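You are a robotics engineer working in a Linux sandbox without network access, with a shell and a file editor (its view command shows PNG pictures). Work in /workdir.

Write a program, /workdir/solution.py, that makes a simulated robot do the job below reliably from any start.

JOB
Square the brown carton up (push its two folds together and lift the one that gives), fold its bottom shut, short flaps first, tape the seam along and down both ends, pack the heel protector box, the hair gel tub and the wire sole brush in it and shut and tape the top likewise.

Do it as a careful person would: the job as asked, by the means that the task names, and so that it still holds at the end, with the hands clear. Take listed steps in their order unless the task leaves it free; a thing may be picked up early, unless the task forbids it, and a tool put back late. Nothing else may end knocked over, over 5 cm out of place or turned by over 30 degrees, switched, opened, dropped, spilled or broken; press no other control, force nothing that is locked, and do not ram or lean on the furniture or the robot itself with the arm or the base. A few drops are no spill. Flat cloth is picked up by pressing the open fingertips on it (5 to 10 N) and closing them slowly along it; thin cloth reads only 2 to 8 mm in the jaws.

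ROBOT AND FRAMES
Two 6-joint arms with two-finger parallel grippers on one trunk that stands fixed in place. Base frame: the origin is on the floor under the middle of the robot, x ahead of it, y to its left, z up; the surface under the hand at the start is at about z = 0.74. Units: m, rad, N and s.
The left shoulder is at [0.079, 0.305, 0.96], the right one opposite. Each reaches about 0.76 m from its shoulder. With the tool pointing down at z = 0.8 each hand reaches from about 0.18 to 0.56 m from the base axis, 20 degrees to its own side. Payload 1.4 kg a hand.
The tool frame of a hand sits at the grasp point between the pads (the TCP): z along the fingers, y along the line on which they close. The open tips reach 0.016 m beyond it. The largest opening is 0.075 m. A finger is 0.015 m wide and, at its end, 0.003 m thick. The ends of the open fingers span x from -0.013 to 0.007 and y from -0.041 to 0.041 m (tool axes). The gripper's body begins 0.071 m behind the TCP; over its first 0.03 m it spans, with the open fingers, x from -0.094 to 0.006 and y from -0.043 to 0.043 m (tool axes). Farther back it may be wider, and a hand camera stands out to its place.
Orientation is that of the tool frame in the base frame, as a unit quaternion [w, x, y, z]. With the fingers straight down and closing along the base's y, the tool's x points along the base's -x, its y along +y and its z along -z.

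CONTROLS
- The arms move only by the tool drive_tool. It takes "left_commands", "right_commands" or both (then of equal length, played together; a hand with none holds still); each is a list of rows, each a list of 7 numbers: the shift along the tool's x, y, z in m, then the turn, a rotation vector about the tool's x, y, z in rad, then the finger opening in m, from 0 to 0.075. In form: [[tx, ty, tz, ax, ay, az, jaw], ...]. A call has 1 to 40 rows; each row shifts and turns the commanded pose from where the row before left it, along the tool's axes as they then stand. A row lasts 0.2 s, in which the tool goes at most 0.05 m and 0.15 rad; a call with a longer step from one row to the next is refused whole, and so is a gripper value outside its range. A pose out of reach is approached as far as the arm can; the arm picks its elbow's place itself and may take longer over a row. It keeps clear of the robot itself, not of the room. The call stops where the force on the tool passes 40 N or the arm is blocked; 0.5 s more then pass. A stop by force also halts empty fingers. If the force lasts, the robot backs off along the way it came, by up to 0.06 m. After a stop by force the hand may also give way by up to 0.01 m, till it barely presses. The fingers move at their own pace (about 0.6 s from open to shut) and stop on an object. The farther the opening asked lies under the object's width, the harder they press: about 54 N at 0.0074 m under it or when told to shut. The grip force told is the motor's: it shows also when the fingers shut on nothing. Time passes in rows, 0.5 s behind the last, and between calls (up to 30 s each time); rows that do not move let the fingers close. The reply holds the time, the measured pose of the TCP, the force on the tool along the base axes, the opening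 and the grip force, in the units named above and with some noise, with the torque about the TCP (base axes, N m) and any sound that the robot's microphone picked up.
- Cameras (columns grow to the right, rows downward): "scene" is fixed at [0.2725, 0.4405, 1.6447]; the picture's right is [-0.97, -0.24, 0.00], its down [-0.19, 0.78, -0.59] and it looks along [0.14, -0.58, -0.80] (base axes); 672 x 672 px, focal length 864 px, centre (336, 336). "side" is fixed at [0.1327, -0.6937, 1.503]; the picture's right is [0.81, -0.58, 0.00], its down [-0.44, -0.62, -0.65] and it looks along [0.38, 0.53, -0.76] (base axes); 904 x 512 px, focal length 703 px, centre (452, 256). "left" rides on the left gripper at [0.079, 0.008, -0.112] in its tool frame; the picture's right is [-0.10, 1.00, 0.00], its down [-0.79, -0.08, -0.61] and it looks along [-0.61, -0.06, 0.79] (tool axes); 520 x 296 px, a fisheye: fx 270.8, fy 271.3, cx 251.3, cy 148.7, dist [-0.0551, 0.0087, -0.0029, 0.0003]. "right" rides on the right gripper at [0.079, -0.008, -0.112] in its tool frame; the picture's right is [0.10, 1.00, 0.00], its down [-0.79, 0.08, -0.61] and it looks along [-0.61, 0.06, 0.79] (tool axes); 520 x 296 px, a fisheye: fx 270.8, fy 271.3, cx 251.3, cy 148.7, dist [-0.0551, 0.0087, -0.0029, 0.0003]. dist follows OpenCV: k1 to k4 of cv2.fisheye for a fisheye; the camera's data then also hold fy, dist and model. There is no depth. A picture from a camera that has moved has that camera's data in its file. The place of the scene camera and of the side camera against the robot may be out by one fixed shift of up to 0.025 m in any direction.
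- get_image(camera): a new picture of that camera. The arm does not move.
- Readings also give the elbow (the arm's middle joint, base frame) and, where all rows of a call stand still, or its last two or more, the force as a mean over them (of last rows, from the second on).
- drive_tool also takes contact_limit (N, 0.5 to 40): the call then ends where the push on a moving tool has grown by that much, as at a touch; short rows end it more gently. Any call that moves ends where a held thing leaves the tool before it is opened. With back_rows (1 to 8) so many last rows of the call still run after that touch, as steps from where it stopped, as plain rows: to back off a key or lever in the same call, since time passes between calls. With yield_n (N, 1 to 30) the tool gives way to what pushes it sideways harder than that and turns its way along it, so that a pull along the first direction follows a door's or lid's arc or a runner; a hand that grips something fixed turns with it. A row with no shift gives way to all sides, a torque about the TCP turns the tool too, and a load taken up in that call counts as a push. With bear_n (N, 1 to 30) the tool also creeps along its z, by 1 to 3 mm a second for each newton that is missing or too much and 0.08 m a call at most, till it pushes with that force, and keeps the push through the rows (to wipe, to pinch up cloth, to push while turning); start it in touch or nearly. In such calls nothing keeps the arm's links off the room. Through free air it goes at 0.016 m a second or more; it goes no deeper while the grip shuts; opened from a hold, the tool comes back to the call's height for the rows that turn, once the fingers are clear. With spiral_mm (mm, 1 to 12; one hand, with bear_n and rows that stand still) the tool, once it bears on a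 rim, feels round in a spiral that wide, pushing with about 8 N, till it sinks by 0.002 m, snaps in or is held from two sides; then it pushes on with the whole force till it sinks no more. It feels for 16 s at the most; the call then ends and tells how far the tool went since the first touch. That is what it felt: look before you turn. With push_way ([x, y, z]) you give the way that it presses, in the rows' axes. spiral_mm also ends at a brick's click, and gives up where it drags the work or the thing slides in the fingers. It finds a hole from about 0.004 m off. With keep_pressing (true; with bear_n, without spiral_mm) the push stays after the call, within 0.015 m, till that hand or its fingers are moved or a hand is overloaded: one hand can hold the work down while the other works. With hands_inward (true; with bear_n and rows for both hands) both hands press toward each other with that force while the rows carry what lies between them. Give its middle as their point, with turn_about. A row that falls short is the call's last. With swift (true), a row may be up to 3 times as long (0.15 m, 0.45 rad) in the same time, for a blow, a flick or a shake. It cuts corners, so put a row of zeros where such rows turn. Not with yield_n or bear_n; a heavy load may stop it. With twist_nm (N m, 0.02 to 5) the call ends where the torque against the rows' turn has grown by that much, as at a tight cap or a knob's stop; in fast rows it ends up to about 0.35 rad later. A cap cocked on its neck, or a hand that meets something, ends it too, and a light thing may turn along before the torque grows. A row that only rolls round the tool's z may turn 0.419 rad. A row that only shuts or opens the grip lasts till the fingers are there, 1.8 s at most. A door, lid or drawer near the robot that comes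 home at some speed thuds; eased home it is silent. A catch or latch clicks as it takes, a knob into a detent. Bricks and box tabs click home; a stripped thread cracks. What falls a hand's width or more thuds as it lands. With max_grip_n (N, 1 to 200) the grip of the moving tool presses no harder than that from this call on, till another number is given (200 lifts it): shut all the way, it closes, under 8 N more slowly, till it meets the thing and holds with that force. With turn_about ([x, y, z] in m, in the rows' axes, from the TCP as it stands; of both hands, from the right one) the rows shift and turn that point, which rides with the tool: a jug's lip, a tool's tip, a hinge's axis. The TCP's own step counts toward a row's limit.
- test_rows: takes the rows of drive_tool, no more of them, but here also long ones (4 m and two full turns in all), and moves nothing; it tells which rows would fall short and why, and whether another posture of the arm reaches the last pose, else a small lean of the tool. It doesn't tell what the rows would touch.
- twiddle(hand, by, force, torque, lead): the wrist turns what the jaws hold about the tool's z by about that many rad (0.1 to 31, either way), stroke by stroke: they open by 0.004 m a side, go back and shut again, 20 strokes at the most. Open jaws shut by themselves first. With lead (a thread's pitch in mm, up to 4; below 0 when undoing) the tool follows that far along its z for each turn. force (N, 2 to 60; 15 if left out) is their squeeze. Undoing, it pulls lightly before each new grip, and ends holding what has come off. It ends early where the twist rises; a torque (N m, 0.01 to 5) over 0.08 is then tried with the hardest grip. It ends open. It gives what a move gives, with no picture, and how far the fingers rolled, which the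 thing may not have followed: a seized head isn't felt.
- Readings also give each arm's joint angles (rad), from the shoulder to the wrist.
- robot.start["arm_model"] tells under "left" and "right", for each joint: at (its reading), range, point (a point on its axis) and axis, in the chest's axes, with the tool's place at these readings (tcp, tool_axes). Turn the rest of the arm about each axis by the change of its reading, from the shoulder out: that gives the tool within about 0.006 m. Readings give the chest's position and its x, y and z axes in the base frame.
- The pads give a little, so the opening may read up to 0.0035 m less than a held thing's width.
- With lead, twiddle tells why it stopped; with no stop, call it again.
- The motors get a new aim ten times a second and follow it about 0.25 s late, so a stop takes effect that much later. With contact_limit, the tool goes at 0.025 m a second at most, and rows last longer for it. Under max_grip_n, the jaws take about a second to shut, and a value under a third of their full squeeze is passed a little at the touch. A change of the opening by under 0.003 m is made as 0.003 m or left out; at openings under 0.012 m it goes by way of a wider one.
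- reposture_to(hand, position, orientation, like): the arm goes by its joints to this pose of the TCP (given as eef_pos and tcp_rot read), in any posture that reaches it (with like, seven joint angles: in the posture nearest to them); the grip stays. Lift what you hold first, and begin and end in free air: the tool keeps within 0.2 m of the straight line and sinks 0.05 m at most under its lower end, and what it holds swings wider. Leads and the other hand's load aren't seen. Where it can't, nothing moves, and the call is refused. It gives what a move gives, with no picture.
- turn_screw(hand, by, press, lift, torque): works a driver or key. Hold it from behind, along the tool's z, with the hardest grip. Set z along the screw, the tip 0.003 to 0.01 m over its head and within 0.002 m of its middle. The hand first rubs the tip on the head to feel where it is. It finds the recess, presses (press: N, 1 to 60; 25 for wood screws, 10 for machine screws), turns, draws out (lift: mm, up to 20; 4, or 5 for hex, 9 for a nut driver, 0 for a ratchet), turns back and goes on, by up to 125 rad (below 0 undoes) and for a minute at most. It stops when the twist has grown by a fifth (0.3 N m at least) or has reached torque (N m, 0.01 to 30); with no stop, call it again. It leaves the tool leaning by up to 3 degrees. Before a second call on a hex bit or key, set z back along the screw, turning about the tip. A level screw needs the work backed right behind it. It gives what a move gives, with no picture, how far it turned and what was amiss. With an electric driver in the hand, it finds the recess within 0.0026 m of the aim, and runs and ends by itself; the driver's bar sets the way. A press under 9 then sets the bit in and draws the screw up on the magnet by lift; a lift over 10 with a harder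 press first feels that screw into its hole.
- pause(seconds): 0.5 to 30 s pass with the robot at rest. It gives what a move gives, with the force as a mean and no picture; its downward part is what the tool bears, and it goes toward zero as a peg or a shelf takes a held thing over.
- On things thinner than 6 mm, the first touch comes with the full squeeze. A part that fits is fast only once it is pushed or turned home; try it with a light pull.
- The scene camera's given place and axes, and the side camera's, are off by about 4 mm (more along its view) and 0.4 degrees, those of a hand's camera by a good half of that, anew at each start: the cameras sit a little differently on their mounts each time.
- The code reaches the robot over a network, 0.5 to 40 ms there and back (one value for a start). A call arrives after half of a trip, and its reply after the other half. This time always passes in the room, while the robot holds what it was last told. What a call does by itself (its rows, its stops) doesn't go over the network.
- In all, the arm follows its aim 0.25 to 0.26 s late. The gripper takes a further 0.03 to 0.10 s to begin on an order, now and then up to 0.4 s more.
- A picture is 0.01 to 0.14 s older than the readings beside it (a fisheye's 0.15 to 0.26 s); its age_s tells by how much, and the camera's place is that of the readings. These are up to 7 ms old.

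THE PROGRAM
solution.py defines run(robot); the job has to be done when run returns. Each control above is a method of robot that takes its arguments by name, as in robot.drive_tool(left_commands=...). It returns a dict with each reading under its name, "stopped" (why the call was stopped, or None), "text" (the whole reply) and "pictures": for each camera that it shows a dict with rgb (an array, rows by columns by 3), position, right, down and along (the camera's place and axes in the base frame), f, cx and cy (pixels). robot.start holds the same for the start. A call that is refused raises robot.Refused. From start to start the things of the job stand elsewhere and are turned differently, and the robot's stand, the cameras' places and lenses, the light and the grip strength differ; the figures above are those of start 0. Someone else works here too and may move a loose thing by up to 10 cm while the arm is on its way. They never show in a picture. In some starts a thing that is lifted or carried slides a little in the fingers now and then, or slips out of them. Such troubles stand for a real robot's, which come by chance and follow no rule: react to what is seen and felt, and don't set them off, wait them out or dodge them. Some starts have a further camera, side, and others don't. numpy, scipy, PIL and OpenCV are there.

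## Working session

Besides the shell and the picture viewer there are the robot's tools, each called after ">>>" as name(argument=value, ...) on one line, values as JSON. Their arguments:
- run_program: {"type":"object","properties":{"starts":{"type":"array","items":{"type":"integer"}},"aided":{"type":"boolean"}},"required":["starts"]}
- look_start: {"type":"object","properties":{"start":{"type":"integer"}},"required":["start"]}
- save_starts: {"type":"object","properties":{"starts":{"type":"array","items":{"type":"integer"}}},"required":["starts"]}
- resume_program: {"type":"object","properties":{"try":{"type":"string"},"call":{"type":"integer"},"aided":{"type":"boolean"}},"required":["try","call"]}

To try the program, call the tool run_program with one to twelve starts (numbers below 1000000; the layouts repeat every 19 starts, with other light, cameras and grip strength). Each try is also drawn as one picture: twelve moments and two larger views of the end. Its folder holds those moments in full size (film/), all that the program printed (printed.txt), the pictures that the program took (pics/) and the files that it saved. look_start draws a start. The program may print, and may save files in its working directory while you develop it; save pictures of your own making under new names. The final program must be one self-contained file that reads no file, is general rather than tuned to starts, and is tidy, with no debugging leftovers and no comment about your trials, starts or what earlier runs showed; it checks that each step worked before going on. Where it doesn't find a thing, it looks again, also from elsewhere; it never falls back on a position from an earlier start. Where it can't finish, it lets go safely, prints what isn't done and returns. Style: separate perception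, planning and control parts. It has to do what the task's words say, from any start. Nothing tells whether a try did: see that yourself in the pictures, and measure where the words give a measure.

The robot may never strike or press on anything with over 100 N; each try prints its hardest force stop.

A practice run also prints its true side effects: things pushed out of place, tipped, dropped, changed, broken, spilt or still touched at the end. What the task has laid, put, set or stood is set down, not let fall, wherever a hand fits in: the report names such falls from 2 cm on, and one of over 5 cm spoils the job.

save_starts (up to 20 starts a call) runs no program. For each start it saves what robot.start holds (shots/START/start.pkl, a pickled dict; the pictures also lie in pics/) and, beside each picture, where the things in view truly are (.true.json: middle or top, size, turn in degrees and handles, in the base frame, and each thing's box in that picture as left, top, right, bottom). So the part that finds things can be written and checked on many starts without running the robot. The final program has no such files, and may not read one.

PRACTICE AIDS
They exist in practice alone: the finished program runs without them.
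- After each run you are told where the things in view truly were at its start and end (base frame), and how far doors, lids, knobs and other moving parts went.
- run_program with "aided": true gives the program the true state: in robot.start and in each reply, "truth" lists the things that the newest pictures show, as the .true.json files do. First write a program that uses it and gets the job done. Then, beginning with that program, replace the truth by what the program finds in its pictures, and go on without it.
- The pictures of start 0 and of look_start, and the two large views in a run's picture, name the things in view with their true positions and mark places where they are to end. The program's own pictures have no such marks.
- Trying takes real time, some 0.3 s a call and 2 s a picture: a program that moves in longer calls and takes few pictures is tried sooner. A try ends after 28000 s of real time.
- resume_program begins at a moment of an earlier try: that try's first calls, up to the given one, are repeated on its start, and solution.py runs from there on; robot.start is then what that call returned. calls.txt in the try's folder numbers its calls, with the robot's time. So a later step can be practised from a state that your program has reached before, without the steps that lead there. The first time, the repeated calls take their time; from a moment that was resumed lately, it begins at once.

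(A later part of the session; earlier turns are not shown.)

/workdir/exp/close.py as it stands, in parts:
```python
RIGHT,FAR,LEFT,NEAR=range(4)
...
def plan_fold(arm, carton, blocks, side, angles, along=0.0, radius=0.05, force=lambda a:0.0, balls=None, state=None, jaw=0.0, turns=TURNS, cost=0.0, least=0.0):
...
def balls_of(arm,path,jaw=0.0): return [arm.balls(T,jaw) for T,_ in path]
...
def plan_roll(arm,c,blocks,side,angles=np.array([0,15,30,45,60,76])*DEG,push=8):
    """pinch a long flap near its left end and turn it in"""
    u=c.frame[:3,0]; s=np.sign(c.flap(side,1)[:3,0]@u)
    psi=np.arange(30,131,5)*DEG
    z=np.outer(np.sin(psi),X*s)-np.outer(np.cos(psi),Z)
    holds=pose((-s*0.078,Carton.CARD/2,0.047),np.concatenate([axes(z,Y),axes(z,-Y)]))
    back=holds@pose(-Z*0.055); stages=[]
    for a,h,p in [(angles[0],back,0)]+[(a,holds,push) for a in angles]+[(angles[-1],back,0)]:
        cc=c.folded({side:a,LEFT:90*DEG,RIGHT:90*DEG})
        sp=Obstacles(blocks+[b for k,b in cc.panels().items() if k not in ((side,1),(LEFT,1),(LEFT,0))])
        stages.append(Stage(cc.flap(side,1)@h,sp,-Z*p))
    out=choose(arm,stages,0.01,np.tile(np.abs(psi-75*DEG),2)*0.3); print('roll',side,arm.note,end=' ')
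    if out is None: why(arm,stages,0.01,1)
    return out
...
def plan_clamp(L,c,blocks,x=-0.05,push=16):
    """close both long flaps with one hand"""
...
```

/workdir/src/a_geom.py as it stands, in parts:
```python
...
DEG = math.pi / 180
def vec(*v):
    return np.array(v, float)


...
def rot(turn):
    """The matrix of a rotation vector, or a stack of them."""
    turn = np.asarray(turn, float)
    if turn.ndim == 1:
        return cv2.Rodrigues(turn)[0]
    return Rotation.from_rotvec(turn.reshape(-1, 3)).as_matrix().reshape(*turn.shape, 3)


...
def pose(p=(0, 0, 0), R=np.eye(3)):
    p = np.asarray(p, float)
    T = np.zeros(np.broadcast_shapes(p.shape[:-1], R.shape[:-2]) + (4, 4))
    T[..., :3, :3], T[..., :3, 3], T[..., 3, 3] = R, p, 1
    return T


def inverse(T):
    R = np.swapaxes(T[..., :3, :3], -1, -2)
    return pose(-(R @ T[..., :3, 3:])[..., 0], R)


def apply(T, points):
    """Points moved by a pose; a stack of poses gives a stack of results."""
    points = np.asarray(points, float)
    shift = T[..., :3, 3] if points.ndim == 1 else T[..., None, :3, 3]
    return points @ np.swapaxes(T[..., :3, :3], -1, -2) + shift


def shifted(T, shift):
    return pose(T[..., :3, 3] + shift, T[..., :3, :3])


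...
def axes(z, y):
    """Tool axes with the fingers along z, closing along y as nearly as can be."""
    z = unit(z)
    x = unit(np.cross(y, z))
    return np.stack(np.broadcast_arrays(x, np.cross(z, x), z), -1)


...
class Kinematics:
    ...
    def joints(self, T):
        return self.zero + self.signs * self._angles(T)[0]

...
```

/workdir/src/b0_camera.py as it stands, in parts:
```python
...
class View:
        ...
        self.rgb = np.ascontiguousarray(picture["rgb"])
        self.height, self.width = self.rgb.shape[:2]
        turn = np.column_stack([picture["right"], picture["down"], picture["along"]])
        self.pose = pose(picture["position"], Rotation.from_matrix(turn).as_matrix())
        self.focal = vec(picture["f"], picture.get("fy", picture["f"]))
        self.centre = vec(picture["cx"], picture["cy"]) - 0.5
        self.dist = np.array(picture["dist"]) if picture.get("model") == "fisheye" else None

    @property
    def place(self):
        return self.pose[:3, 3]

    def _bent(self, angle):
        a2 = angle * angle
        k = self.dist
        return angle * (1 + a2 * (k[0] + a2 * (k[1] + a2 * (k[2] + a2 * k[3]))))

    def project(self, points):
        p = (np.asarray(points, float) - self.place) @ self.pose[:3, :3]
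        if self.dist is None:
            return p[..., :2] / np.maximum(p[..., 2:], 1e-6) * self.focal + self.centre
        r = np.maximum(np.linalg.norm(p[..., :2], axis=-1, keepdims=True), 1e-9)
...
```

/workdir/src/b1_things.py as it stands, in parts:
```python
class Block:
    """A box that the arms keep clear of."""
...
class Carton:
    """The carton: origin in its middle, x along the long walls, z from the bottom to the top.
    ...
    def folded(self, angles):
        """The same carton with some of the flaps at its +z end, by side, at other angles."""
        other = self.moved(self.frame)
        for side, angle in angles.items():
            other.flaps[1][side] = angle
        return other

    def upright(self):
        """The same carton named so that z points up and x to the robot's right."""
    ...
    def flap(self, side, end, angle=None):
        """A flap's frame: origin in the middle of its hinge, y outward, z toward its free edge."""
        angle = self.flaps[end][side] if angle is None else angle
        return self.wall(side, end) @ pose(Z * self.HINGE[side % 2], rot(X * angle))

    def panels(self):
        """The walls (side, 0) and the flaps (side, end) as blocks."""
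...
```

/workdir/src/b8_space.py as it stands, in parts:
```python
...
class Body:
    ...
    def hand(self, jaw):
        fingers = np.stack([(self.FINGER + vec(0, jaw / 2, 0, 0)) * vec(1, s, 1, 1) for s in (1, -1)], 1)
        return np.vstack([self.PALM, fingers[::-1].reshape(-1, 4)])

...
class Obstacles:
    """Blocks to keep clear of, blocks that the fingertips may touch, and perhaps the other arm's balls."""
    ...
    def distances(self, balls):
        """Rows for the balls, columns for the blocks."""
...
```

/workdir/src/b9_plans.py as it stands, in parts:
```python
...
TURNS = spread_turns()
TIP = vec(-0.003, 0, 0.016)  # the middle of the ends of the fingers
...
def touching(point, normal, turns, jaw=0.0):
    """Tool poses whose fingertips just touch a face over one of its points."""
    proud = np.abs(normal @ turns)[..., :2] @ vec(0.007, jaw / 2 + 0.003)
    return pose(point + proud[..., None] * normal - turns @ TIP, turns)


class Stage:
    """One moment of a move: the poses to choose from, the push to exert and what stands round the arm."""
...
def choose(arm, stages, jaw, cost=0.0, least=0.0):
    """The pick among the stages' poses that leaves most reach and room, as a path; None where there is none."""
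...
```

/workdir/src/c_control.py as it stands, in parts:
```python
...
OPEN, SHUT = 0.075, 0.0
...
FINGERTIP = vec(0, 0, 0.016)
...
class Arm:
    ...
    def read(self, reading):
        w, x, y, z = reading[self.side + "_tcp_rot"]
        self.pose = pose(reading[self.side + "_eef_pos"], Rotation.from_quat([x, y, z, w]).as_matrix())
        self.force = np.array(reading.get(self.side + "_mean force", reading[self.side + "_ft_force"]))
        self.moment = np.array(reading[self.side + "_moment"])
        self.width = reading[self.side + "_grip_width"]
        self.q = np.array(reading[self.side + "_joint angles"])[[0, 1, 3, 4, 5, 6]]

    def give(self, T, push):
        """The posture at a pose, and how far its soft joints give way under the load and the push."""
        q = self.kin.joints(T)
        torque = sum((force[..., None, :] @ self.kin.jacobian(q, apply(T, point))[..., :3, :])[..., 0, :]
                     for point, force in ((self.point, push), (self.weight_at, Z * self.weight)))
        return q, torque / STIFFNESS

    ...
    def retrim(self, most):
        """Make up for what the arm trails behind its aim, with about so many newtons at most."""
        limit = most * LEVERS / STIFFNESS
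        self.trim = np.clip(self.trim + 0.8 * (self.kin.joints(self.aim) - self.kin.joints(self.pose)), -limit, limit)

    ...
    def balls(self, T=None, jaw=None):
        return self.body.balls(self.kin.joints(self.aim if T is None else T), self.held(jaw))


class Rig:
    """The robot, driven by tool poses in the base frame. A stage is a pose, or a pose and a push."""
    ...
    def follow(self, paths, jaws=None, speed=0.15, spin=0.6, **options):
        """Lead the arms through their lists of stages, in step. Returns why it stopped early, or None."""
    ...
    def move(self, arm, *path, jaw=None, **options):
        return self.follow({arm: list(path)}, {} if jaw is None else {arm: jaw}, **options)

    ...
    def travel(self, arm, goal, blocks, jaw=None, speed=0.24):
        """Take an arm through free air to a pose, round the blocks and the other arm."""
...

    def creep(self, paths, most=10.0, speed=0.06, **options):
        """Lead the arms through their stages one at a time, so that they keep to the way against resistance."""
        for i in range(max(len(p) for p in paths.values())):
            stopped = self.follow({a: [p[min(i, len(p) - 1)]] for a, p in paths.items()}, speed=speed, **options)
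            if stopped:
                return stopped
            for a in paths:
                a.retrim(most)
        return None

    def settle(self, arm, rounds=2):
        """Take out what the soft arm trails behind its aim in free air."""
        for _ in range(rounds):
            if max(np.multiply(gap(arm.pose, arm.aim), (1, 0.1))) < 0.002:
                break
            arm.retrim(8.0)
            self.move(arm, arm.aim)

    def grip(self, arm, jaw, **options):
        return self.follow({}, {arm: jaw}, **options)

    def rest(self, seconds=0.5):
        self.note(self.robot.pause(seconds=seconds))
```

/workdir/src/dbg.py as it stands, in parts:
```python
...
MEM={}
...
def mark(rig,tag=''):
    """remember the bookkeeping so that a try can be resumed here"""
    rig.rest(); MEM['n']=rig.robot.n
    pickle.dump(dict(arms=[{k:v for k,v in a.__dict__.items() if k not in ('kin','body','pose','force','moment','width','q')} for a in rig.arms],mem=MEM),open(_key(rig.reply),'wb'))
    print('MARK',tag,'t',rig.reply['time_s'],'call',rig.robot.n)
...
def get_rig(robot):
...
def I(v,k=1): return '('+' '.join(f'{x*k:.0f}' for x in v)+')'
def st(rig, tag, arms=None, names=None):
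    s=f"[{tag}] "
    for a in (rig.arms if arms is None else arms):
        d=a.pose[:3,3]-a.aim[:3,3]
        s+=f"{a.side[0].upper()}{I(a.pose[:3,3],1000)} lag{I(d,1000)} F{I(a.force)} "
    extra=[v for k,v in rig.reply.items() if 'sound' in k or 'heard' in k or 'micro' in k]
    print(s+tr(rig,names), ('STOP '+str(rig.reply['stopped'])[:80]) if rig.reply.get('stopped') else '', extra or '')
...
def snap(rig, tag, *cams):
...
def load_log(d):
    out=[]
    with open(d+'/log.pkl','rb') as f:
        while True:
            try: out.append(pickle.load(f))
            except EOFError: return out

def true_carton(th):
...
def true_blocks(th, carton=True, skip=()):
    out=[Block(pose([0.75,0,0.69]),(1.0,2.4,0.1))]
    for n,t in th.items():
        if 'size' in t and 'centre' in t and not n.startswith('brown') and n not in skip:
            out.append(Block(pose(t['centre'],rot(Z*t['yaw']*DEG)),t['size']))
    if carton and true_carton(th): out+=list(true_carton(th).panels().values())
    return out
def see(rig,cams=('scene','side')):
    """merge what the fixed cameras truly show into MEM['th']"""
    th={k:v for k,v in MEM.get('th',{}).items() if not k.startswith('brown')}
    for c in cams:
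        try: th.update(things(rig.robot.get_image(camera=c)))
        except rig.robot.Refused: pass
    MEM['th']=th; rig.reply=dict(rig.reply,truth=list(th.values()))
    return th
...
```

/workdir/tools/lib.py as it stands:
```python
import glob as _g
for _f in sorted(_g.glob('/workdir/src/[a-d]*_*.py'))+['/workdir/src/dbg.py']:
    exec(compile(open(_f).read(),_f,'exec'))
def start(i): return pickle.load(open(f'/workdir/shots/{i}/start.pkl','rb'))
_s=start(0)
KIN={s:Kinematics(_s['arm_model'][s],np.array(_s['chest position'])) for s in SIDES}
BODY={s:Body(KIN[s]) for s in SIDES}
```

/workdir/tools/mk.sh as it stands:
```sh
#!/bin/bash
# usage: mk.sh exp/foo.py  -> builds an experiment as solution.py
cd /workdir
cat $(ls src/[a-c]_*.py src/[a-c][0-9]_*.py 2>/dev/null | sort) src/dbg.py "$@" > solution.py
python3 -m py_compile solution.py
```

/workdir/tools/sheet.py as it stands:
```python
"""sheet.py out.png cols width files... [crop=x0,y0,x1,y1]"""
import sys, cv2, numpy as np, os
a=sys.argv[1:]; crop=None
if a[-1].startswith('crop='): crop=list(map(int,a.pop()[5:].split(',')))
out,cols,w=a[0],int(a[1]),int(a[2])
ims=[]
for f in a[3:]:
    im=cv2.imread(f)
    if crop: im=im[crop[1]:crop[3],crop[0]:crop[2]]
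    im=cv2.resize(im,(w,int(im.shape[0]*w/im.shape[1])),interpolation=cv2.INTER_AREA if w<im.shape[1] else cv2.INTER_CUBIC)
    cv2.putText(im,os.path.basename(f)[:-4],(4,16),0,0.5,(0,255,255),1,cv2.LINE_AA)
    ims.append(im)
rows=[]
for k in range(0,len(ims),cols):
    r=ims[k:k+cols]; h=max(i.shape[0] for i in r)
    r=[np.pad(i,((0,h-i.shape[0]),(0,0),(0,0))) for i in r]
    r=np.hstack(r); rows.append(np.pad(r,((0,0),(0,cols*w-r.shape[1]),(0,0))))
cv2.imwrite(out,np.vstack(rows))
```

View /workdir/tmp/a.png

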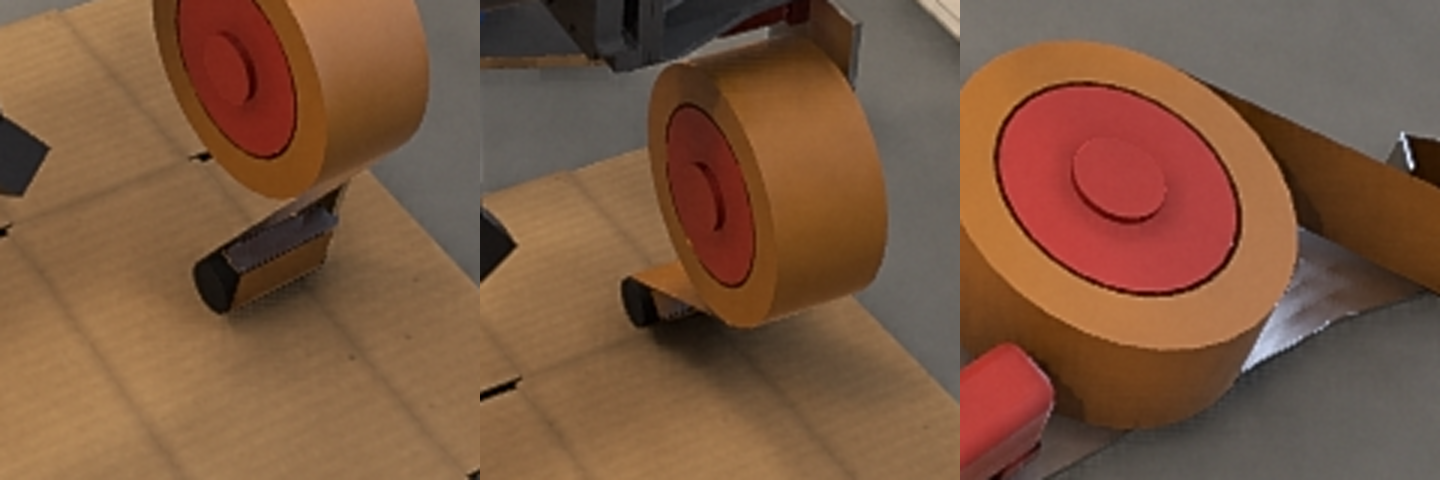

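View /workdir/tmp/b.png

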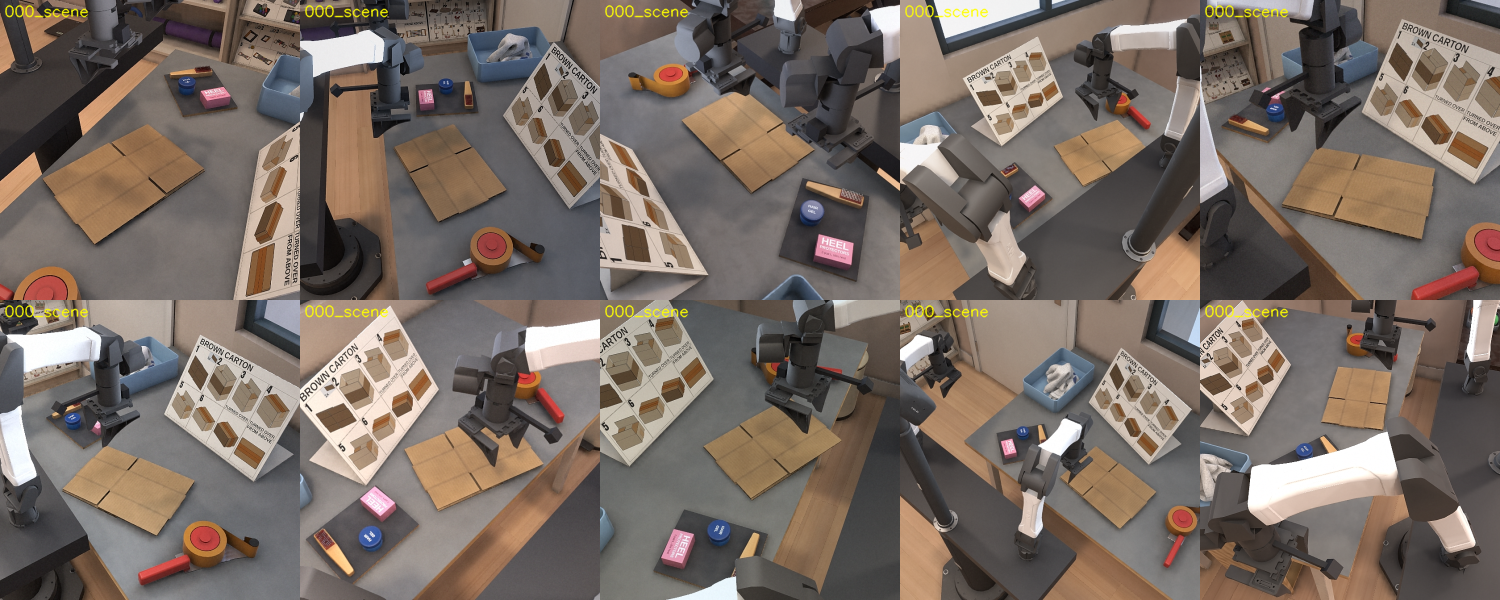

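```bash
cd /workdir; python3 tools/sheet.py tmp/a.png 2 640 runs/031_start15/film/0[47]*.png; cat > tmp/t.py <<'E'
exec(open('/workdir/tools/lib.py').read())
log=load_log('runs/031_start15')
for e in log[:14]:
    th=e['truth']; c=true_carton(th) if th else None
    if c is None: continue
    c=c.upright(); R=e['right']; F=c.flap(1,1)
    tip=apply(inverse(c.frame),apply(R['pose'],TIP)); aim=apply(inverse(c.frame),apply(R['aim'],TIP))
    Lb=BODY['left'].balls(KIN['left'].joints(e['left']['pose']),BODY['left'].hand(0.003))
    d=Obstacles([c.panels()[1,1]]).distances(Lb)
    print(round(e['t'],1),I(c.flaps[1]/DEG),'tip',I(tip-vec(0,0.065,0.0482),1000),'aim',I(aim-vec(0,0.065,0.0482),1000),'F',I(R['F']@c.frame[:3,:3]),'Lgap',I([d.min()],1000),int(d.argmin()))
E
python3 tmp/t.py
```

```text
201.2 (89 20 89 80) tip (-1 10 75) aim (-1 10 73) F (-0 -7 -3) Lgap (17) 24
204.2 (89 20 89 80) tip (10 10 53) aim (10 10 52) F (-0 -12 -5) Lgap (17) 24
205.7 (89 32 89 80) tip (9 -17 46) aim (9 1 53) F (1 1 0) Lgap (17) 24
206.5 (89 34 89 80) tip (10 -19 45) aim (10 -9 52) F (-1 6 4) Lgap (17) 24
207.2 (89 34 89 80) tip (9 -19 45) aim (10 -20 49) F (-0 8 4) Lgap (17) 24
208.0 (89 37 89 80) tip (10 -21 44) aim (10 -29 42) F (1 8 4) Lgap (17) 24
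208.9 (89 42 89 80) tip (11 -24 41) aim (10 -37 34) F (-1 12 7) Lgap (17) 24
209.8 (89 60 89 80) tip (9 -34 29) aim (10 -45 21) F (-0 5 5) Lgap (8) 31
210.8 (89 60 89 80) tip (10 -25 23) aim (10 -49 6) F (-1 2 9) Lgap (8) 31
211.7 (89 60 89 80) tip (9 -26 22) aim (10 -49 6) F (0 7 12) Lgap (9) 31
214.5 (89 31 89 80) tip (10 -22 100) aim (10 -21 99) F (-1 4 1) Lgap (17) 24
216.8 (86 31 88 48) tip (9 -41 97) aim (9 -41 95) F (1 -2 -2) Lgap (28) 24
217.8 (86 30 88 46) tip (10 -20 100) aim (10 -20 99) F (-0 -3 -1) Lgap (16) 30
219.3 (86 30 88 46) tip (10 -20 100) aim (10 -20 99) F (-1 -4 -1) Lgap (48) 38
```

View /workdir/tmp/a.png

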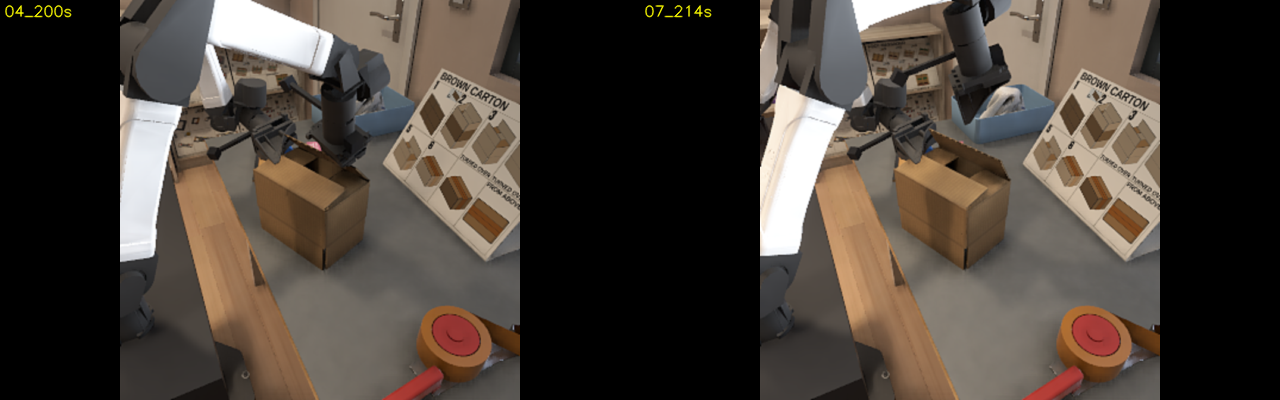

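```bash
cd /workdir; cat > tmp/t.py <<'E'
exec(open('/workdir/tools/lib.py').read()); exec(open('/workdir/exp/close.py').read())
class Rb: start=start(15)
rig=Rig(Rb); L,R=rig.arms
B=[Block(pose([0.75,0,0.69]),(1.0,2.4,0.1))]
def roll(arm,c,side,end,angles,push=8):
    u=c.frame[:3,0]; s=np.sign(c.flap(side,1)[:3,0]@u)*end
    psi=np.arange(20,131,5)*DEG
    z=np.outer(np.sin(psi),X*s)-np.outer(np.cos(psi),Z)
    holds=pose((-s*0.078,Carton.CARD/2,0.047),np.concatenate([axes(z,Y),axes(z,-Y)]))
    stages=[]
    for a in angles:
        cc=c.folded({4-side:45*DEG if side==FAR else 0,side:a,LEFT:90*DEG,RIGHT:90*DEG})
        sp=Obstacles(B+[b for k,b in cc.panels().items() if k not in ((side,1),(LEFT,1),(LEFT,0),(RIGHT,1),(RIGHT,0))])
        stages.append(Stage(cc.flap(side,1)@holds,sp,-Z*push))
    return choose(arm,stages,0.01)
def top(arm,c,side,end):
    best=0
    for m in (45,55,65,75,85):
        if roll(arm,c,side,end,np.linspace(0,m,5)*DEG) is None: break
        best=m
    return best
for y in (-0.1,-0.2):
  for x in (0.35,0.40,0.45):
    s=f'{x} {y}: '
    for yaw in (-50,-70,-90,-110,-130):
        c=Carton(pose([x,y,0.854],rot(Z*yaw*DEG)))
        s+=f' | {yaw}: '+' '.join(f'{top(a,c,sd,e):2d}' for a,sd,e in ((L,NEAR,1),(L,FAR,1),(R,NEAR,-1),(R,FAR,-1)))
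    print(s)
E
python3 tmp/t.py
```

```text
0.35 -0.1:  | -50: 75 75  0  0 | -70: 75 65  0 85 | -90: 85 75  0 85 | -110: 55 85 75 65 | -130:  0  0 75 45
0.4 -0.1:  | -50: 75 75  0  0 | -70: 85 75  0  0 | -90: 85 75  0 85 | -110:  0 85 75 65 | -130:  0  0 75 45
0.45 -0.1:  | -50: 85 75  0  0 | -70: 85 75  0  0 | -90: 85 85  0 85 | -110:  0  0 85 75 | -130:  0  0 75 65
0.35 -0.2:  | -50: 85 85  0  0 | -70: 85 85  0 45 | -90: 85 85  0 85 | -110: 85 85 45 75 | -130:  0  0 75 55
0.4 -0.2:  | -50: 85 85  0  0 | -70: 85 85  0  0 | -90: 85 85  0 85 | -110: 85 85 45 85 | -130:  0  0 75 65
0.45 -0.2:  | -50: 85 85  0  0 | -70: 85 85  0  0 | -90: 85 85  0  0 | -110: 85  0 45 85 | -130:  0  0 75 65
```

```bash
cd /workdir
cat >> exp/close.py <<'E'
def plan_press(arm,c,blocks,side,along,balls,push=10):
    F=c.flap(side,1,86*DEG); n=F[:3,1]; s=np.sign(F[:3,0]@c.frame[:3,0])
    p=apply(F,[s*along,Carton.CARD,0.042]); cc=c.folded({side:86*DEG})
    far=[cc.folded({4-side:a*DEG}).panels()[4-side,1] for a in (0,45,80)]
    sp=Obstacles(blocks+far+[b for k,b in cc.panels().items() if k[1]!=1],balls,[b for k,b in cc.panels().items() if k[1]==1])
    return choose(arm,[Stage(touching(p+n*h,n,TURNS),sp,-Z*f) for h,f in ((0.03,0),(0,push))],0.0,1.5*(1+TURNS[:,2,2]))
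E
cat > exp/h1.py <<'E'
def run(robot):
    rig=get_rig(robot); L,R=rig.arms; p=MEM['p']
    th=see(rig); c=true_carton(th).upright(); B=true_blocks(th,False); A=lambda c: B+list(c.panels().values())
    rig.move(R,shifted(R.pose,c.frame[:3,1]*0.03+Z*0.05)); c=true_carton(see(rig)).upright()
    far=plan_roll(L,c.folded({NEAR:88*DEG}),B,FAR,np.array([c.flaps[1][FAR]/DEG,35,50,65,78])*DEG)
    pr=plan_press(R,c,B,NEAR,0.06,np.vstack([L.balls()]+balls_of(L,far))); print('press',R.note)
    rig.travel(R,pr[0][0],A(c),jaw=SHUT); rig.settle(R); rig.move(R,pr[1],speed=0.04); st(rig,'press',[R])
    rig.grip(L,0.014); L.point=FINGERTIP; rig.move(L,L.aim@pose(-Z*0.055),speed=0.06); st(rig,'out',[L])
    c=true_carton(see(rig)).upright()
    far=plan_roll(L,c,B,FAR,np.array([c.flaps[1][FAR]/DEG,35,50,65,78])*DEG)
    rig.travel(L,far[0][0],A(c),jaw=0.03); rig.settle(L); rig.move(L,far[1][0],speed=0.06); st(rig,'in',[L])
    rig.grip(L,SHUT); print(L.width); mark(rig)
    for s in far[2:6]:
        rig.move(L,(s[0],s[1]*0.3),speed=0.06,spin=0.4); st(rig,'roll',[L])
    rig.move(L,far[3][0],speed=0.06,spin=0.4); rig.grip(L,0.02); rig.move(L,L.aim@pose(-Z*0.055),speed=0.06)
    rig.move(R,shifted(R.aim,Z*0.07-c.frame[:3,1]*0.02),speed=0.06); rig.move(R,shifted(R.aim,vec(-0.03,-0.15,0.0)))
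    c=true_carton(see(rig)).upright(); st(rig,'letgo',[]); mark(rig)
    n=plan_clamp(L,c,B)
    rig.travel(L,n[0][0],A(c),jaw=0.07); rig.settle(L)
    for s,j in zip(n[1:],(0.06,0.048,0.038,0.034)):
        rig.move(L,s,jaw=j,speed=0.04); st(rig,'clamp',[L])
    mark(rig); snap(rig,'shut','scene','left')
E
tools/mk.sh exp/close.py exp/h1.py
```

```text
(no output)
```

>>> resume_program(try="030_start15", call=164, aided=true)

```text
start 15: the program crashed; ended at 201 s after 5 calls; force stops 0; side effects: carton front bottom is still touched; carton left bottom is still touched; picture: runs/032_start15/film.png
truly, at the start (base frame, m): brown carton middle [0.442, -0.12, 0.742], turned -86.0 degrees; heel protector box middle [0.568, 0.175, 0.764], turned 72.0 degrees; brown carton inside top [0.4, -0.123, 0.808], turned -86.0 degrees; hair gel tub middle [0.475, 0.141, 0.766], turned 69.0 degrees; wire sole brush middle [0.416, 0.207, 0.761], turned 66.0 degrees; brown carton left bottom flap middle [0.362, -0.09, 0.748], turned to 0.0 degrees (shut 90.0, open 0.0); brown carton front bottom flap middle [0.361, -0.125, 0.742], turned to 0.0 degrees (shut 90.0, open 0.0); brown carton left wall middle [0.44, -0.085, 0.748], turned to 2.0 degrees (shut 90.0, open 0.0); goods board middle [0.492, 0.177, 0.744], turned 69.0 degrees; brown carton back bottom flap middle [0.369, -0.255, 0.75], turned to 0.0 degrees (shut 90.0, open 0.0); brown carton right bottom flap middle [0.375, -0.29, 0.744], turned to -0.0 degrees (shut 90.0, open 0.0); brown carton back wall middle [0.45, -0.25, 0.75], turned to 178.0 degrees (shut 90.0, open 0.0); brown carton left top flap middle [0.517, -0.08, 0.748], turned to 0.0 degrees (shut 90.0, open 0.0); brown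 carton front top flap middle [0.523, -0.115, 0.742], turned to 0.0 degrees (shut 90.0, open 0.0); brown carton right wall middle [0.452, -0.285, 0.744], turned to 2.0 degrees (shut 90.0, open 0.0); brown carton back top flap middle [0.531, -0.245, 0.75], turned to 0.0 degrees (shut 90.0, open 0.0)
truly, at the end (base frame, m): brown carton middle [0.364, -0.143, 0.855], turned -67.0 degrees; heel protector box middle [0.568, 0.175, 0.764], turned 72.0 degrees; brown carton inside top [0.426, -0.117, 0.897], turned -67.0 degrees; hair gel tub middle [0.479, 0.206, 0.774], turned 96.0 degrees; wire sole brush middle [0.416, 0.207, 0.761], turned 66.0 degrees; brown carton left bottom flap middle [0.399, -0.054, 0.9], turned to 88.9 degrees (shut 90.0, open 0.0); brown carton back bottom flap middle [0.477, -0.095, 0.933], turned to 20.3 degrees (shut 90.0, open 0.0); brown carton left wall middle [0.386, -0.023, 0.855], turned to 90.0 degrees (shut 90.0, open 0.0); brown carton front bottom flap middle [0.395, -0.13, 0.909], turned to 79.7 degrees (shut 90.0, open 0.0); brown carton right bottom flap middle [0.453, -0.18, 0.899], turned to 88.9 degrees (shut 90.0, open 0.0); brown carton back wall middle [0.487, -0.09, 0.854], turned to 90.0 degrees (shut 90.0, open 0.0); brown carton left top flap middle [0.385, -0.023, 0.777], turned to -0.3 degrees (shut 90.0, open 0.0); brown carton front top flap middle [0.364, -0.143, 0.774], turned to 0.9 degrees (shut 90.0, open 0.0); brown carton back top flap middle [0.486, -0.091, 0.773], turned to 0.2 degrees (shut 90.0, open 0.0); brown carton right wall middle [0.466, -0.21, 0.855], turned to 90.0 degrees (shut 90.0, open 0.0); brown carton right top flap middle [0.465, -0.211, 0.777], turned to 0.0 degrees (shut 90.0,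 open 0.0)
truly, parts that move: brown carton left bottom flap turns from 90 (shut) to 0 (open) degrees: 0 at the start, 0 to 88.9 on the way, 88.9 at the end; brown carton front bottom flap turns from 90 (shut) to 0 (open) degrees: 0 at the start, 0 to 79.7 on the way, 79.7 at the end; brown carton left wall turns from 90 (shut) to 0 (open) degrees: 2 at the start, 2 to 90 on the way, 90 at the end; brown carton back bottom flap turns from 90 (shut) to 0 (open) degrees: 0 at the start, 0 to 43.3 on the way, 20.3 at the end; brown carton right bottom flap turns from 90 (shut) to 0 (open) degrees: -0 at the start, -0 to 88.9 on the way, 88.9 at the end; brown carton back wall turns from 90 (shut) to 0 (open) degrees: 178 at the start, 90 to 178 on the way, 90 at the end; brown carton left top flap turns from 90 (shut) to 0 (open) degrees: 0 at the start, -0.3 to 0 on the way, -0.3 at the end; brown carton front top flap turns from 90 (shut) to 0 (open) degrees: 0 at the start, 0 to 0.9 on the way, 0.9 at the end
resume at [199.8      0.3673  -0.0505   0.9071   0.4635  -0.0989   0.9405] nearest 0.0001999999999999849
roll 1 (0.3, -0.0108, -0.0075)  z (74 -67 -9) x (65 74 -19) rooms (64 40 36 21 5 -7 14) ball,block 31 14 (-7)
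Traceback (most recent call last):
  File "solution.py", line 901, in run
    pr=plan_press(R,c,B,NEAR,0.06,np.vstack([L.balls()]+balls_of(L,far))); print('press',R.note)
                                                        ~~~~~~~~^^^^^^^
  File "solution.py", line 821, in balls_of
    def balls_of(arm,path,jaw=0.0): return [arm.balls(T,jaw) for T,_ in path]
                                                                        ^^^^
TypeError: 'NoneType' object is not iterable
```

```bash
cd /workdir; sed -i 's/if k not in ((side,1),(LEFT,1),(LEFT,0))\])/if k not in ((side,1),(LEFT,1),(LEFT,0))])/; s/out=choose(arm,stages,0.01,np.tile(np.abs(psi-75\*DEG),2)\*0.3)/out=choose(arm,stages,0.01,np.tile(np.abs(psi-75*DEG),2)*0.3,-0.01)/' exp/close.py
cat > tmp/t.py <<'E'
exec(open('/workdir/tools/lib.py').read()); exec(open('/workdir/exp/close.py').read())
class Rb: start=start(15)
rig=Rig(Rb); L,R=rig.arms
e=load_log('runs/031_start15')[0]; th=e['truth']; L.aim=e['left']['aim']; L.jaw=0;L.width=0.003
c=true_carton(th).upright(); B=true_blocks(th,False)
far=plan_roll(L,c.folded({NEAR:88*DEG}),B,FAR,np.array([c.flaps[1][FAR]/DEG,35,50,65,78])*DEG)
pr=plan_press(R,c,B,NEAR,0.06,np.vstack([L.balls()]+balls_of(L,far))); print('press',R.note, pr and I(pr[0][0][:3,2],100))
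E
python3 tmp/t.py; tools/mk.sh exp/close.py exp/h1.py
```

```text
roll 1 (0.58, -0.0099, -0.0075) press (0.57, 0.0199, 0.0235) (26 17 -95)
```

>>> resume_program(try="030_start15", call=164, aided=true)

```text
start 15: the program crashed; ended at 211 s after 12 calls; force stops 0; side effects: carton front bottom is still touched; picture: runs/033_start15/film.png
truly, at the start (base frame, m): brown carton middle [0.442, -0.12, 0.742], turned -86.0 degrees; heel protector box middle [0.568, 0.175, 0.764], turned 72.0 degrees; brown carton inside top [0.4, -0.123, 0.808], turned -86.0 degrees; hair gel tub middle [0.475, 0.141, 0.766], turned 69.0 degrees; wire sole brush middle [0.416, 0.207, 0.761], turned 66.0 degrees; brown carton left bottom flap middle [0.362, -0.09, 0.748], turned to 0.0 degrees (shut 90.0, open 0.0); brown carton front bottom flap middle [0.361, -0.125, 0.742], turned to 0.0 degrees (shut 90.0, open 0.0); brown carton left wall middle [0.44, -0.085, 0.748], turned to 2.0 degrees (shut 90.0, open 0.0); goods board middle [0.492, 0.177, 0.744], turned 69.0 degrees; brown carton back bottom flap middle [0.369, -0.255, 0.75], turned to 0.0 degrees (shut 90.0, open 0.0); brown carton right bottom flap middle [0.375, -0.29, 0.744], turned to -0.0 degrees (shut 90.0, open 0.0); brown carton back wall middle [0.45, -0.25, 0.75], turned to 178.0 degrees (shut 90.0, open 0.0); brown carton left top flap middle [0.517, -0.08, 0.748], turned to 0.0 degrees (shut 90.0, open 0.0); brown carton front top flap middle [0.523, -0.115, 0.742], turned to 0.0 degrees (shut 90.0, open 0.0); brown carton right wall middle [0.452, -0.285, 0.744], turned to 2.0 degrees (shut 90.0, open 0.0); brown carton back top flap middle [0.531, -0.245, 0.75], turned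 to 0.0 degrees (shut 90.0, open 0.0)
truly, at the end (base frame, m): brown carton middle [0.368, -0.142, 0.854], turned -66.0 degrees; heel protector box middle [0.568, 0.175, 0.764], turned 72.0 degrees; brown carton inside top [0.429, -0.116, 0.896], turned -66.0 degrees; hair gel tub middle [0.479, 0.206, 0.774], turned 96.0 degrees; wire sole brush middle [0.416, 0.207, 0.761], turned 66.0 degrees; brown carton right bottom flap middle [0.456, -0.178, 0.899], turned to 88.8 degrees (shut 90.0, open 0.0); brown carton front bottom flap middle [0.397, -0.129, 0.909], turned to 78.7 degrees (shut 90.0, open 0.0); brown carton left bottom flap middle [0.401, -0.053, 0.899], turned to 88.8 degrees (shut 90.0, open 0.0); brown carton left wall middle [0.388, -0.022, 0.854], turned to 89.9 degrees (shut 90.0, open 0.0); brown carton right wall middle [0.47, -0.209, 0.854], turned to 89.9 degrees (shut 90.0, open 0.0); brown carton back bottom flap middle [0.48, -0.093, 0.933], turned to 20.2 degrees (shut 90.0, open 0.0); brown carton back wall middle [0.49, -0.089, 0.854], turned to 90.1 degrees (shut 90.0, open 0.0); brown carton left top flap middle [0.388, -0.022, 0.776], turned to -0.3 degrees (shut 90.0, open 0.0); brown carton right top flap middle [0.469, -0.209, 0.776], turned to 0.0 degrees (shut 90.0, open 0.0); brown carton front top flap middle [0.367, -0.142, 0.773], turned to -0.3 degrees (shut 90.0, open 0.0); goods board middle [0.492, 0.177, 0.744], turned 69.0 degrees
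truly, parts that move: brown carton left bottom flap turns from 90 (shut) to 0 (open) degrees: 0 at the start, 0 to 89.1 on the way, 88.8 at the end; brown carton front bottom flap turns from 90 (shut) to 0 (open) degrees: 0 at the start, 0 to 79.8 on the way, 78.7 at the end; brown carton left wall turns from 90 (shut) to 0 (open) degrees: 2 at the start, 2 to 90 on the way, 89.9 at the end; brown carton back bottom flap turns from 90 (shut) to 0 (open) degrees: 0 at the start, 0 to 43.3 on the way, 20.2 at the end; brown carton right bottom flap turns from 90 (shut) to 0 (open) degrees: -0 at the start, -0 to 88.9 on the way, 88.8 at the end; brown carton back wall turns from 90 (shut) to 0 (open) degrees: 178 at the start, 90 to 178 on the way, 90.1 at the end; brown carton left top flap turns from 90 (shut) to 0 (open) degrees: 0 at the start, -0.3 to 0 on the way, -0.3 at the end; brown carton front top flap turns from 90 (shut) to 0 (open) degrees: 0 at the start, -0.3 to 0.9 on the way, -0.3 at the end
resume at [199.8      0.3673  -0.0505   0.9071   0.4635  -0.0989   0.9405] nearest 0.0001999999999999849
roll 1 (0.58, -0.0099, -0.0075) press (0.57, 0.0199, 0.0235)
[press] R(409 -188 923) lag(-12 -4 -3) F(4 0 11) box(428 -116 854) yaw-66 up(0 0 -100)|W 90 90|b 89 89 80 20|t -0 0 1 3  
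[out] L(368 1 918) lag(1 -2 0) F(1 -1 -1) box(429 -115 854) yaw-66 up(-0 -0 -100)|W 90 90|b 89 89 79 20|t -0 0 -0 4  
roll 1 (0.38, -0.0121, -0.0108)  z (79 -60 -10) x (58 80 -18) rooms (58 39 29 12 -4 -11 12) ball,block 31 14 (-11)
Traceback (most recent call last):
  File "solution.py", line 906, in run
    rig.travel(L,far[0][0],A(c),jaw=0.03); rig.settle(L); rig.move(L,far[1][0],speed=0.06); st(rig,'in',[L])
                 ~~~^^^
TypeError: 'NoneType' object is not subscriptable
```

```bash
cd /workdir; sed -i 's/np.tile(np.abs(psi-75\*DEG),2)\*0.3,-0.01)/np.tile(np.abs(psi-75*DEG),2)*0.3,-0.02)/; s/Carton.CARD,0.042\]); cc=c.folded/Carton.CARD,0.05]); cc=c.folded/' exp/close.py; tools/mk.sh exp/close.py exp/h1.py
```

```text
(no output)
```

>>> resume_program(try="030_start15", call=164, aided=true)

```text
start 15: the program ran to its end; ended at 247 s after 38 calls; force stops 0; side effects: carton left bottom is still touched; carton front bottom is still touched; picture: runs/034_start15/film.png
truly, at the start (base frame, m): brown carton middle [0.442, -0.12, 0.742], turned -86.0 degrees; heel protector box middle [0.568, 0.175, 0.764], turned 72.0 degrees; brown carton inside top [0.4, -0.123, 0.808], turned -86.0 degrees; hair gel tub middle [0.475, 0.141, 0.766], turned 69.0 degrees; wire sole brush middle [0.416, 0.207, 0.761], turned 66.0 degrees; brown carton left bottom flap middle [0.362, -0.09, 0.748], turned to 0.0 degrees (shut 90.0, open 0.0); brown carton front bottom flap middle [0.361, -0.125, 0.742], turned to 0.0 degrees (shut 90.0, open 0.0); brown carton left wall middle [0.44, -0.085, 0.748], turned to 2.0 degrees (shut 90.0, open 0.0); goods board middle [0.492, 0.177, 0.744], turned 69.0 degrees; brown carton back bottom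 flap middle [0.369, -0.255, 0.75], turned to 0.0 degrees (shut 90.0, open 0.0); brown carton right bottom flap middle [0.375, -0.29, 0.744], turned to -0.0 degrees (shut 90.0, open 0.0); brown carton back wall middle [0.45, -0.25, 0.75], turned to 178.0 degrees (shut 90.0, open 0.0); brown carton left top flap middle [0.517, -0.08, 0.748], turned to 0.0 degrees (shut 90.0, open 0.0); brown carton front top flap middle [0.523, -0.115, 0.742], turned to 0.0 degrees (shut 90.0, open 0.0); brown carton right wall middle [0.452, -0.285, 0.744], turned to 2.0 degrees (shut 90.0, open 0.0); brown carton back top flap middle [0.531, -0.245, 0.75], turned to 0.0 degrees (shut 90.0, open 0.0)
truly, at the end (base frame, m): brown carton middle [0.363, -0.139, 0.853], turned -67.0 degrees; heel protector box middle [0.568, 0.175, 0.764], turned 72.0 degrees; brown carton inside top [0.422, -0.114, 0.899], turned -67.0 degrees; hair gel tub middle [0.479, 0.206, 0.774], turned 96.0 degrees; wire sole brush middle [0.416, 0.207, 0.761], turned 66.0 degrees; brown carton left bottom flap middle [0.395, -0.052, 0.902], turned to 88.7 degrees (shut 90.0, open 0.0); brown carton left wall middle [0.386, -0.02, 0.857], turned to 88.7 degrees (shut 90.0, open 0.0); brown carton front bottom flap middle [0.389, -0.128, 0.913], turned to 72.3 degrees (shut 90.0, open 0.0); brown carton back bottom flap middle [0.465, -0.099, 0.935], turned to 35.4 degrees (shut 90.0, open 0.0); brown carton back wall middle [0.487, -0.089, 0.861], turned to 91.3 degrees (shut 90.0, open 0.0); brown carton left top flap middle [0.39, -0.018, 0.78], turned to -0.3 degrees (shut 90.0, open 0.0); brown carton right bottom flap middle [0.45, -0.178, 0.903], turned to 88.0 degrees (shut 90.0, open 0.0); brown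 carton front top flap middle [0.37, -0.136, 0.772], turned to 4.4 degrees (shut 90.0, open 0.0); brown carton back top flap middle [0.491, -0.088, 0.78], turned to 1.1 degrees (shut 90.0, open 0.0); brown carton right wall middle [0.465, -0.208, 0.857], turned to 88.7 degrees (shut 90.0, open 0.0); brown carton right top flap middle [0.469, -0.206, 0.78], turned to 0.0 degrees (shut 90.0, open 0.0)
truly, parts that move: brown carton left bottom flap turns from 90 (shut) to 0 (open) degrees: 0 at the start, 0 to 89.7 on the way, 88.7 at the end; brown carton front bottom flap turns from 90 (shut) to 0 (open) degrees: 0 at the start, 0 to 90 on the way, 72.3 at the end; brown carton left wall turns from 90 (shut) to 0 (open) degrees: 2 at the start, 2 to 90 on the way, 88.7 at the end; brown carton back bottom flap turns from 90 (shut) to 0 (open) degrees: 0 at the start, 0 to 73.2 on the way, 35.4 at the end; brown carton right bottom flap turns from 90 (shut) to 0 (open) degrees: -0 at the start, -0 to 89.7 on the way, 88 at the end; brown carton back wall turns from 90 (shut) to 0 (open) degrees: 178 at the start, 90 to 178 on the way, 91.3 at the end; brown carton left top flap turns from 90 (shut) to 0 (open) degrees: 0 at the start, -0.3 to 0 on the way, -0.3 at the end; brown carton front top flap turns from 90 (shut) to 0 (open) degrees: 0 at the start, -2.4 to 4.4 on the way, 4.4 at the end
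resume at [199.8      0.3673  -0.0505   0.9071   0.4635  -0.0989   0.9405] nearest 0.0001999999999999849
roll 1 (0.4, -0.0105, -0.0075) press (0.55, 0.012, 0.0159)
[press] R(418 -186 924) lag(-11 -5 -3) F(-5 0 11) box(428 -116 854) yaw-66 up(0 -0 -100)|W 90 90|b 89 89 80 20|t -0 0 1 3  
[out] L(368 2 919) lag(1 -1 1) F(0 -1 2) box(429 -115 854) yaw-66 up(-0 -0 -100)|W 90 90|b 89 89 80 20|t -0 0 -1 4  
roll 1 (0.38, -0.0126, -0.0097) [in] L(444 -22 945) lag(0 2 -2) F(-5 5 -1) box(428 -116 854) yaw-66 up(-0 -0 -100)|W 90 90|b 89 89 82 20|t -0 0 -0 ?  
0.0028
MARK  t 221.2 call 105
[roll] L(436 -28 944) lag(1 0 2) F(5 -6 4) box(428 -118 854) yaw-63 up(-0 -0 -100)|W 87 87|b 89 89 83 31|t -0 0 0 ?  
[roll] L(426 -31 938) lag(0 0 4) F(1 -2 8) box(427 -117 854) yaw-63 up(0 -1 -100)|W 88 88|b 90 89 85 46|t -0 0 0 ?  
[roll] L(419 -35 929) lag(-0 -0 5) F(-1 2 7) box(428 -117 854) yaw-64 up(-0 -0 -100)|W 88 88|b 89 89 85 62|t -0 0 -1 ?  
[roll] L(416 -34 923) lag(1 2 9) F(-2 2 11) box(428 -117 854) yaw-64 up(1 0 -100)|W 89 89|b 90 90 90 73|t -0 0 -2 ?  
[letgo] box(426 -117 854) yaw-63 up(-0 -0 -100)|W 89 89|b 88 86 52 36|t -0 0 0 0  
MARK  t 235.6 call 117
clamp (0.9, 0.0301, 0.0302)
[clamp] L(387 -52 938) lag(-10 9 -14) F(0 -1 3) box(430 -113 854) yaw-65 up(-0 -0 -100)|W 89 89|b 88 86 53 35|t -0 0 0 1  
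[clamp] L(385 -51 927) lag(-12 11 -17) F(3 -2 8) box(436 -109 854) yaw-68 up(-0 -0 -100)|W 89 89|b 88 88 68 35|t -0 0 1 1  
[clamp] L(382 -52 928) lag(-15 9 -4) F(1 1 17) box(434 -110 854) yaw-67 up(0 0 -100)|W 89 89|b 88 87 65 35|t -0 0 2 1  
[clamp] L(372 -55 924) lag(-25 6 3) F(-2 4 21) box(425 -114 857) yaw-67 up(6 2 -100)|W 89 89|b 89 88 72 35|t -0 0 4 1  
MARK  t 247.3 call 124
```

```bash
cd /workdir; python3 tools/sheet.py tmp/a.png 2 640 runs/034_start15/s00*png
```

```text
(no output)
```

View /workdir/tmp/a.png

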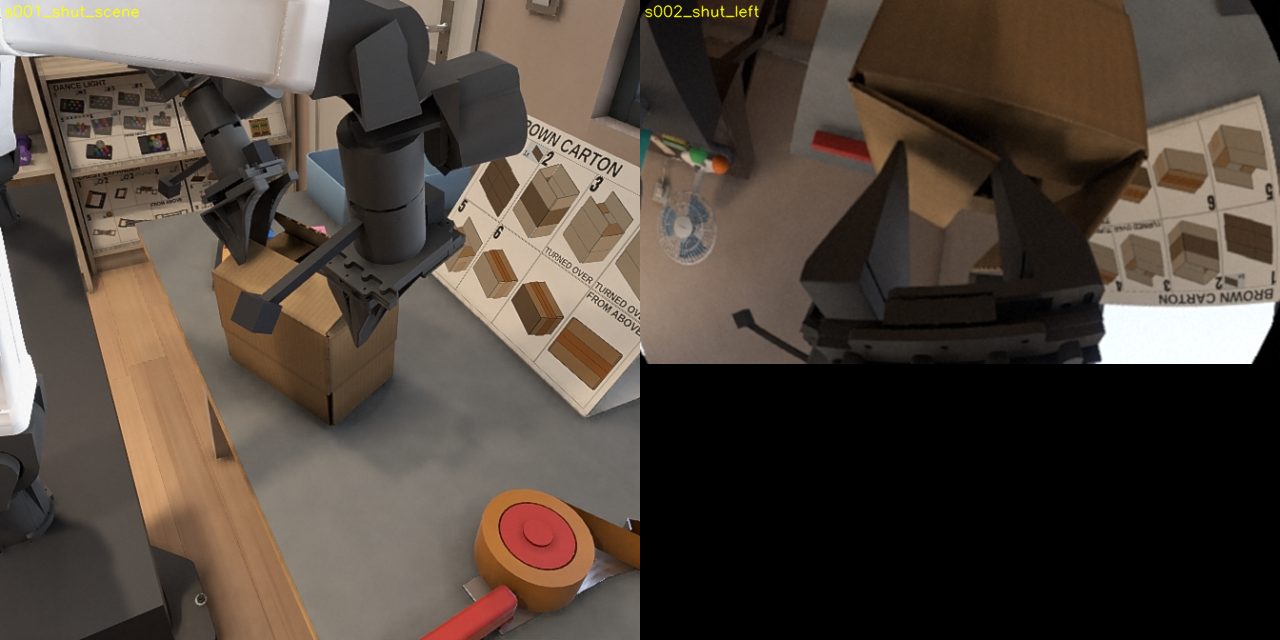

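```bash
cd /workdir; python3 - <<'E'
s=open('src/c_control.py').read()
old=s[s.index("    def creep("):s.index("    def settle(")]
new='''    def creep(self, paths, most=10.0, jaws=None, near=0.005, tries=3, speed=0.06, **options):
        """Lead the arms through their stages, catching up at each, so that they keep to the way against resistance."""
        for i in range(max(len(p) for p in paths.values())):
            for _ in range(tries):
                stopped = self.follow({a: [p[min(i, len(p) - 1)]] for a, p in paths.items()},
                                      {a: j[i] for a, j in (jaws or {}).items()}, speed=speed, **options)
                if stopped:
                    return stopped
                for a in paths:
                    a.retrim(most)
                if all(np.linalg.norm(a.lag) < near for a in paths):
                    break
        return None

'''
s=s.replace(old,new)
s=s.replace('''    def give(self, T, push):''','''    @property
    def lag(self):
        """From where the working point is to where it is aimed."""
        return apply(self.aim, self.point) - apply(self.pose, self.point)

    def give(self, T, push):''')
open('src/c_control.py','w').write(s)
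E
cat >> exp/close.py <<'E'
def plan_both(L,R,c,blocks,steps=6):
    S=np.linspace(0,1,steps); ang=lambda side,s: c.flaps[1][side]+s*(90*DEG-c.flaps[1][side])
    out={}
    for arm,side,along in ((R,FAR,0.045),(L,NEAR,-0.045)):
        out[arm]=plan_fold(arm,c.folded({4-side:70*DEG}),blocks,side,[ang(side,s) for s in S],along=along,radius=0.05,force=lambda a:6*a,balls=balls_of(R,out[R]) if out else None,least=-0.01)
        print('both',arm.note,I(out[arm][0][0][:3,2],100),end=' ')
    return {a:[T for T,_ in p] for a,p in out.items()}
E
cat > exp/h1.py <<'E'
def run(robot):
    rig=get_rig(robot); L,R=rig.arms
    th=see(rig); c=true_carton(th).upright(); B=true_blocks(th,False); A=lambda c: B+list(c.panels().values())
    P=plan_both(L,R,c,B)
    for a in (L,R): rig.travel(a,P[a][0],A(c),jaw=SHUT); rig.settle(a)
    for k in range(1,7):
        rig.creep({a:[P[a][k]] for a in P},most=14); st(rig,f'b{k}')
    mark(rig)
    rig.rest(30); rig.rest(30); st(rig,'held')
    for a in P: a.trim*=0
    rig.follow({a:P[a][5:1:-1]+[shifted(P[a][2],Z*0.05)] for a in P},speed=0.05)
    rig.move(R,shifted(R.aim,vec(-0.05,-0.2,0.02))); rig.rest(3)
    c=true_carton(see(rig)).upright(); st(rig,'letgo',[]); mark(rig)
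    n=plan_clamp(L,c,B)
    rig.travel(L,n[0][0],A(c),jaw=OPEN); rig.settle(L)
    for h,j in ((0.03,0.075),(0.02,0.07),(0.012,0.055),(0.006,0.04),(0,0.03),(-0.003,0.03)):
        rig.creep({L:[shifted(n[-1][0],Z*h)]},most=22,jaws={L:[j]},near=0.004); st(rig,'clamp',[L])
    mark(rig); snap(rig,'shut','scene','left')
E
cat > tmp/t.py <<'E'
exec(open('/workdir/tools/lib.py').read()); exec(open('/workdir/exp/close.py').read())
class Rb: start=start(15)
rig=Rig(Rb); L,R=rig.arms
e=[e for e in load_log('runs/034_start15') if e['t']<236][-1]; th=e['truth']
c=true_carton(th).upright(); B=true_blocks(th,False); print(I(c.flaps[1]/DEG))
P=plan_both(L,R,c,B)
E
python3 tmp/t.py; tools/mk.sh exp/close.py exp/h1.py; grep pause runs/034_start15/calls.txt | tail -3
```

```text
(86 36 88 52)
both (0.36, 0.0071, 0.0078) (42 -17 -89) both (0.6, 0.0171, 0.0171) (93 -17 -31) 181 221.2 s pause
193 235.6 s pause
200 247.3 s pause
```

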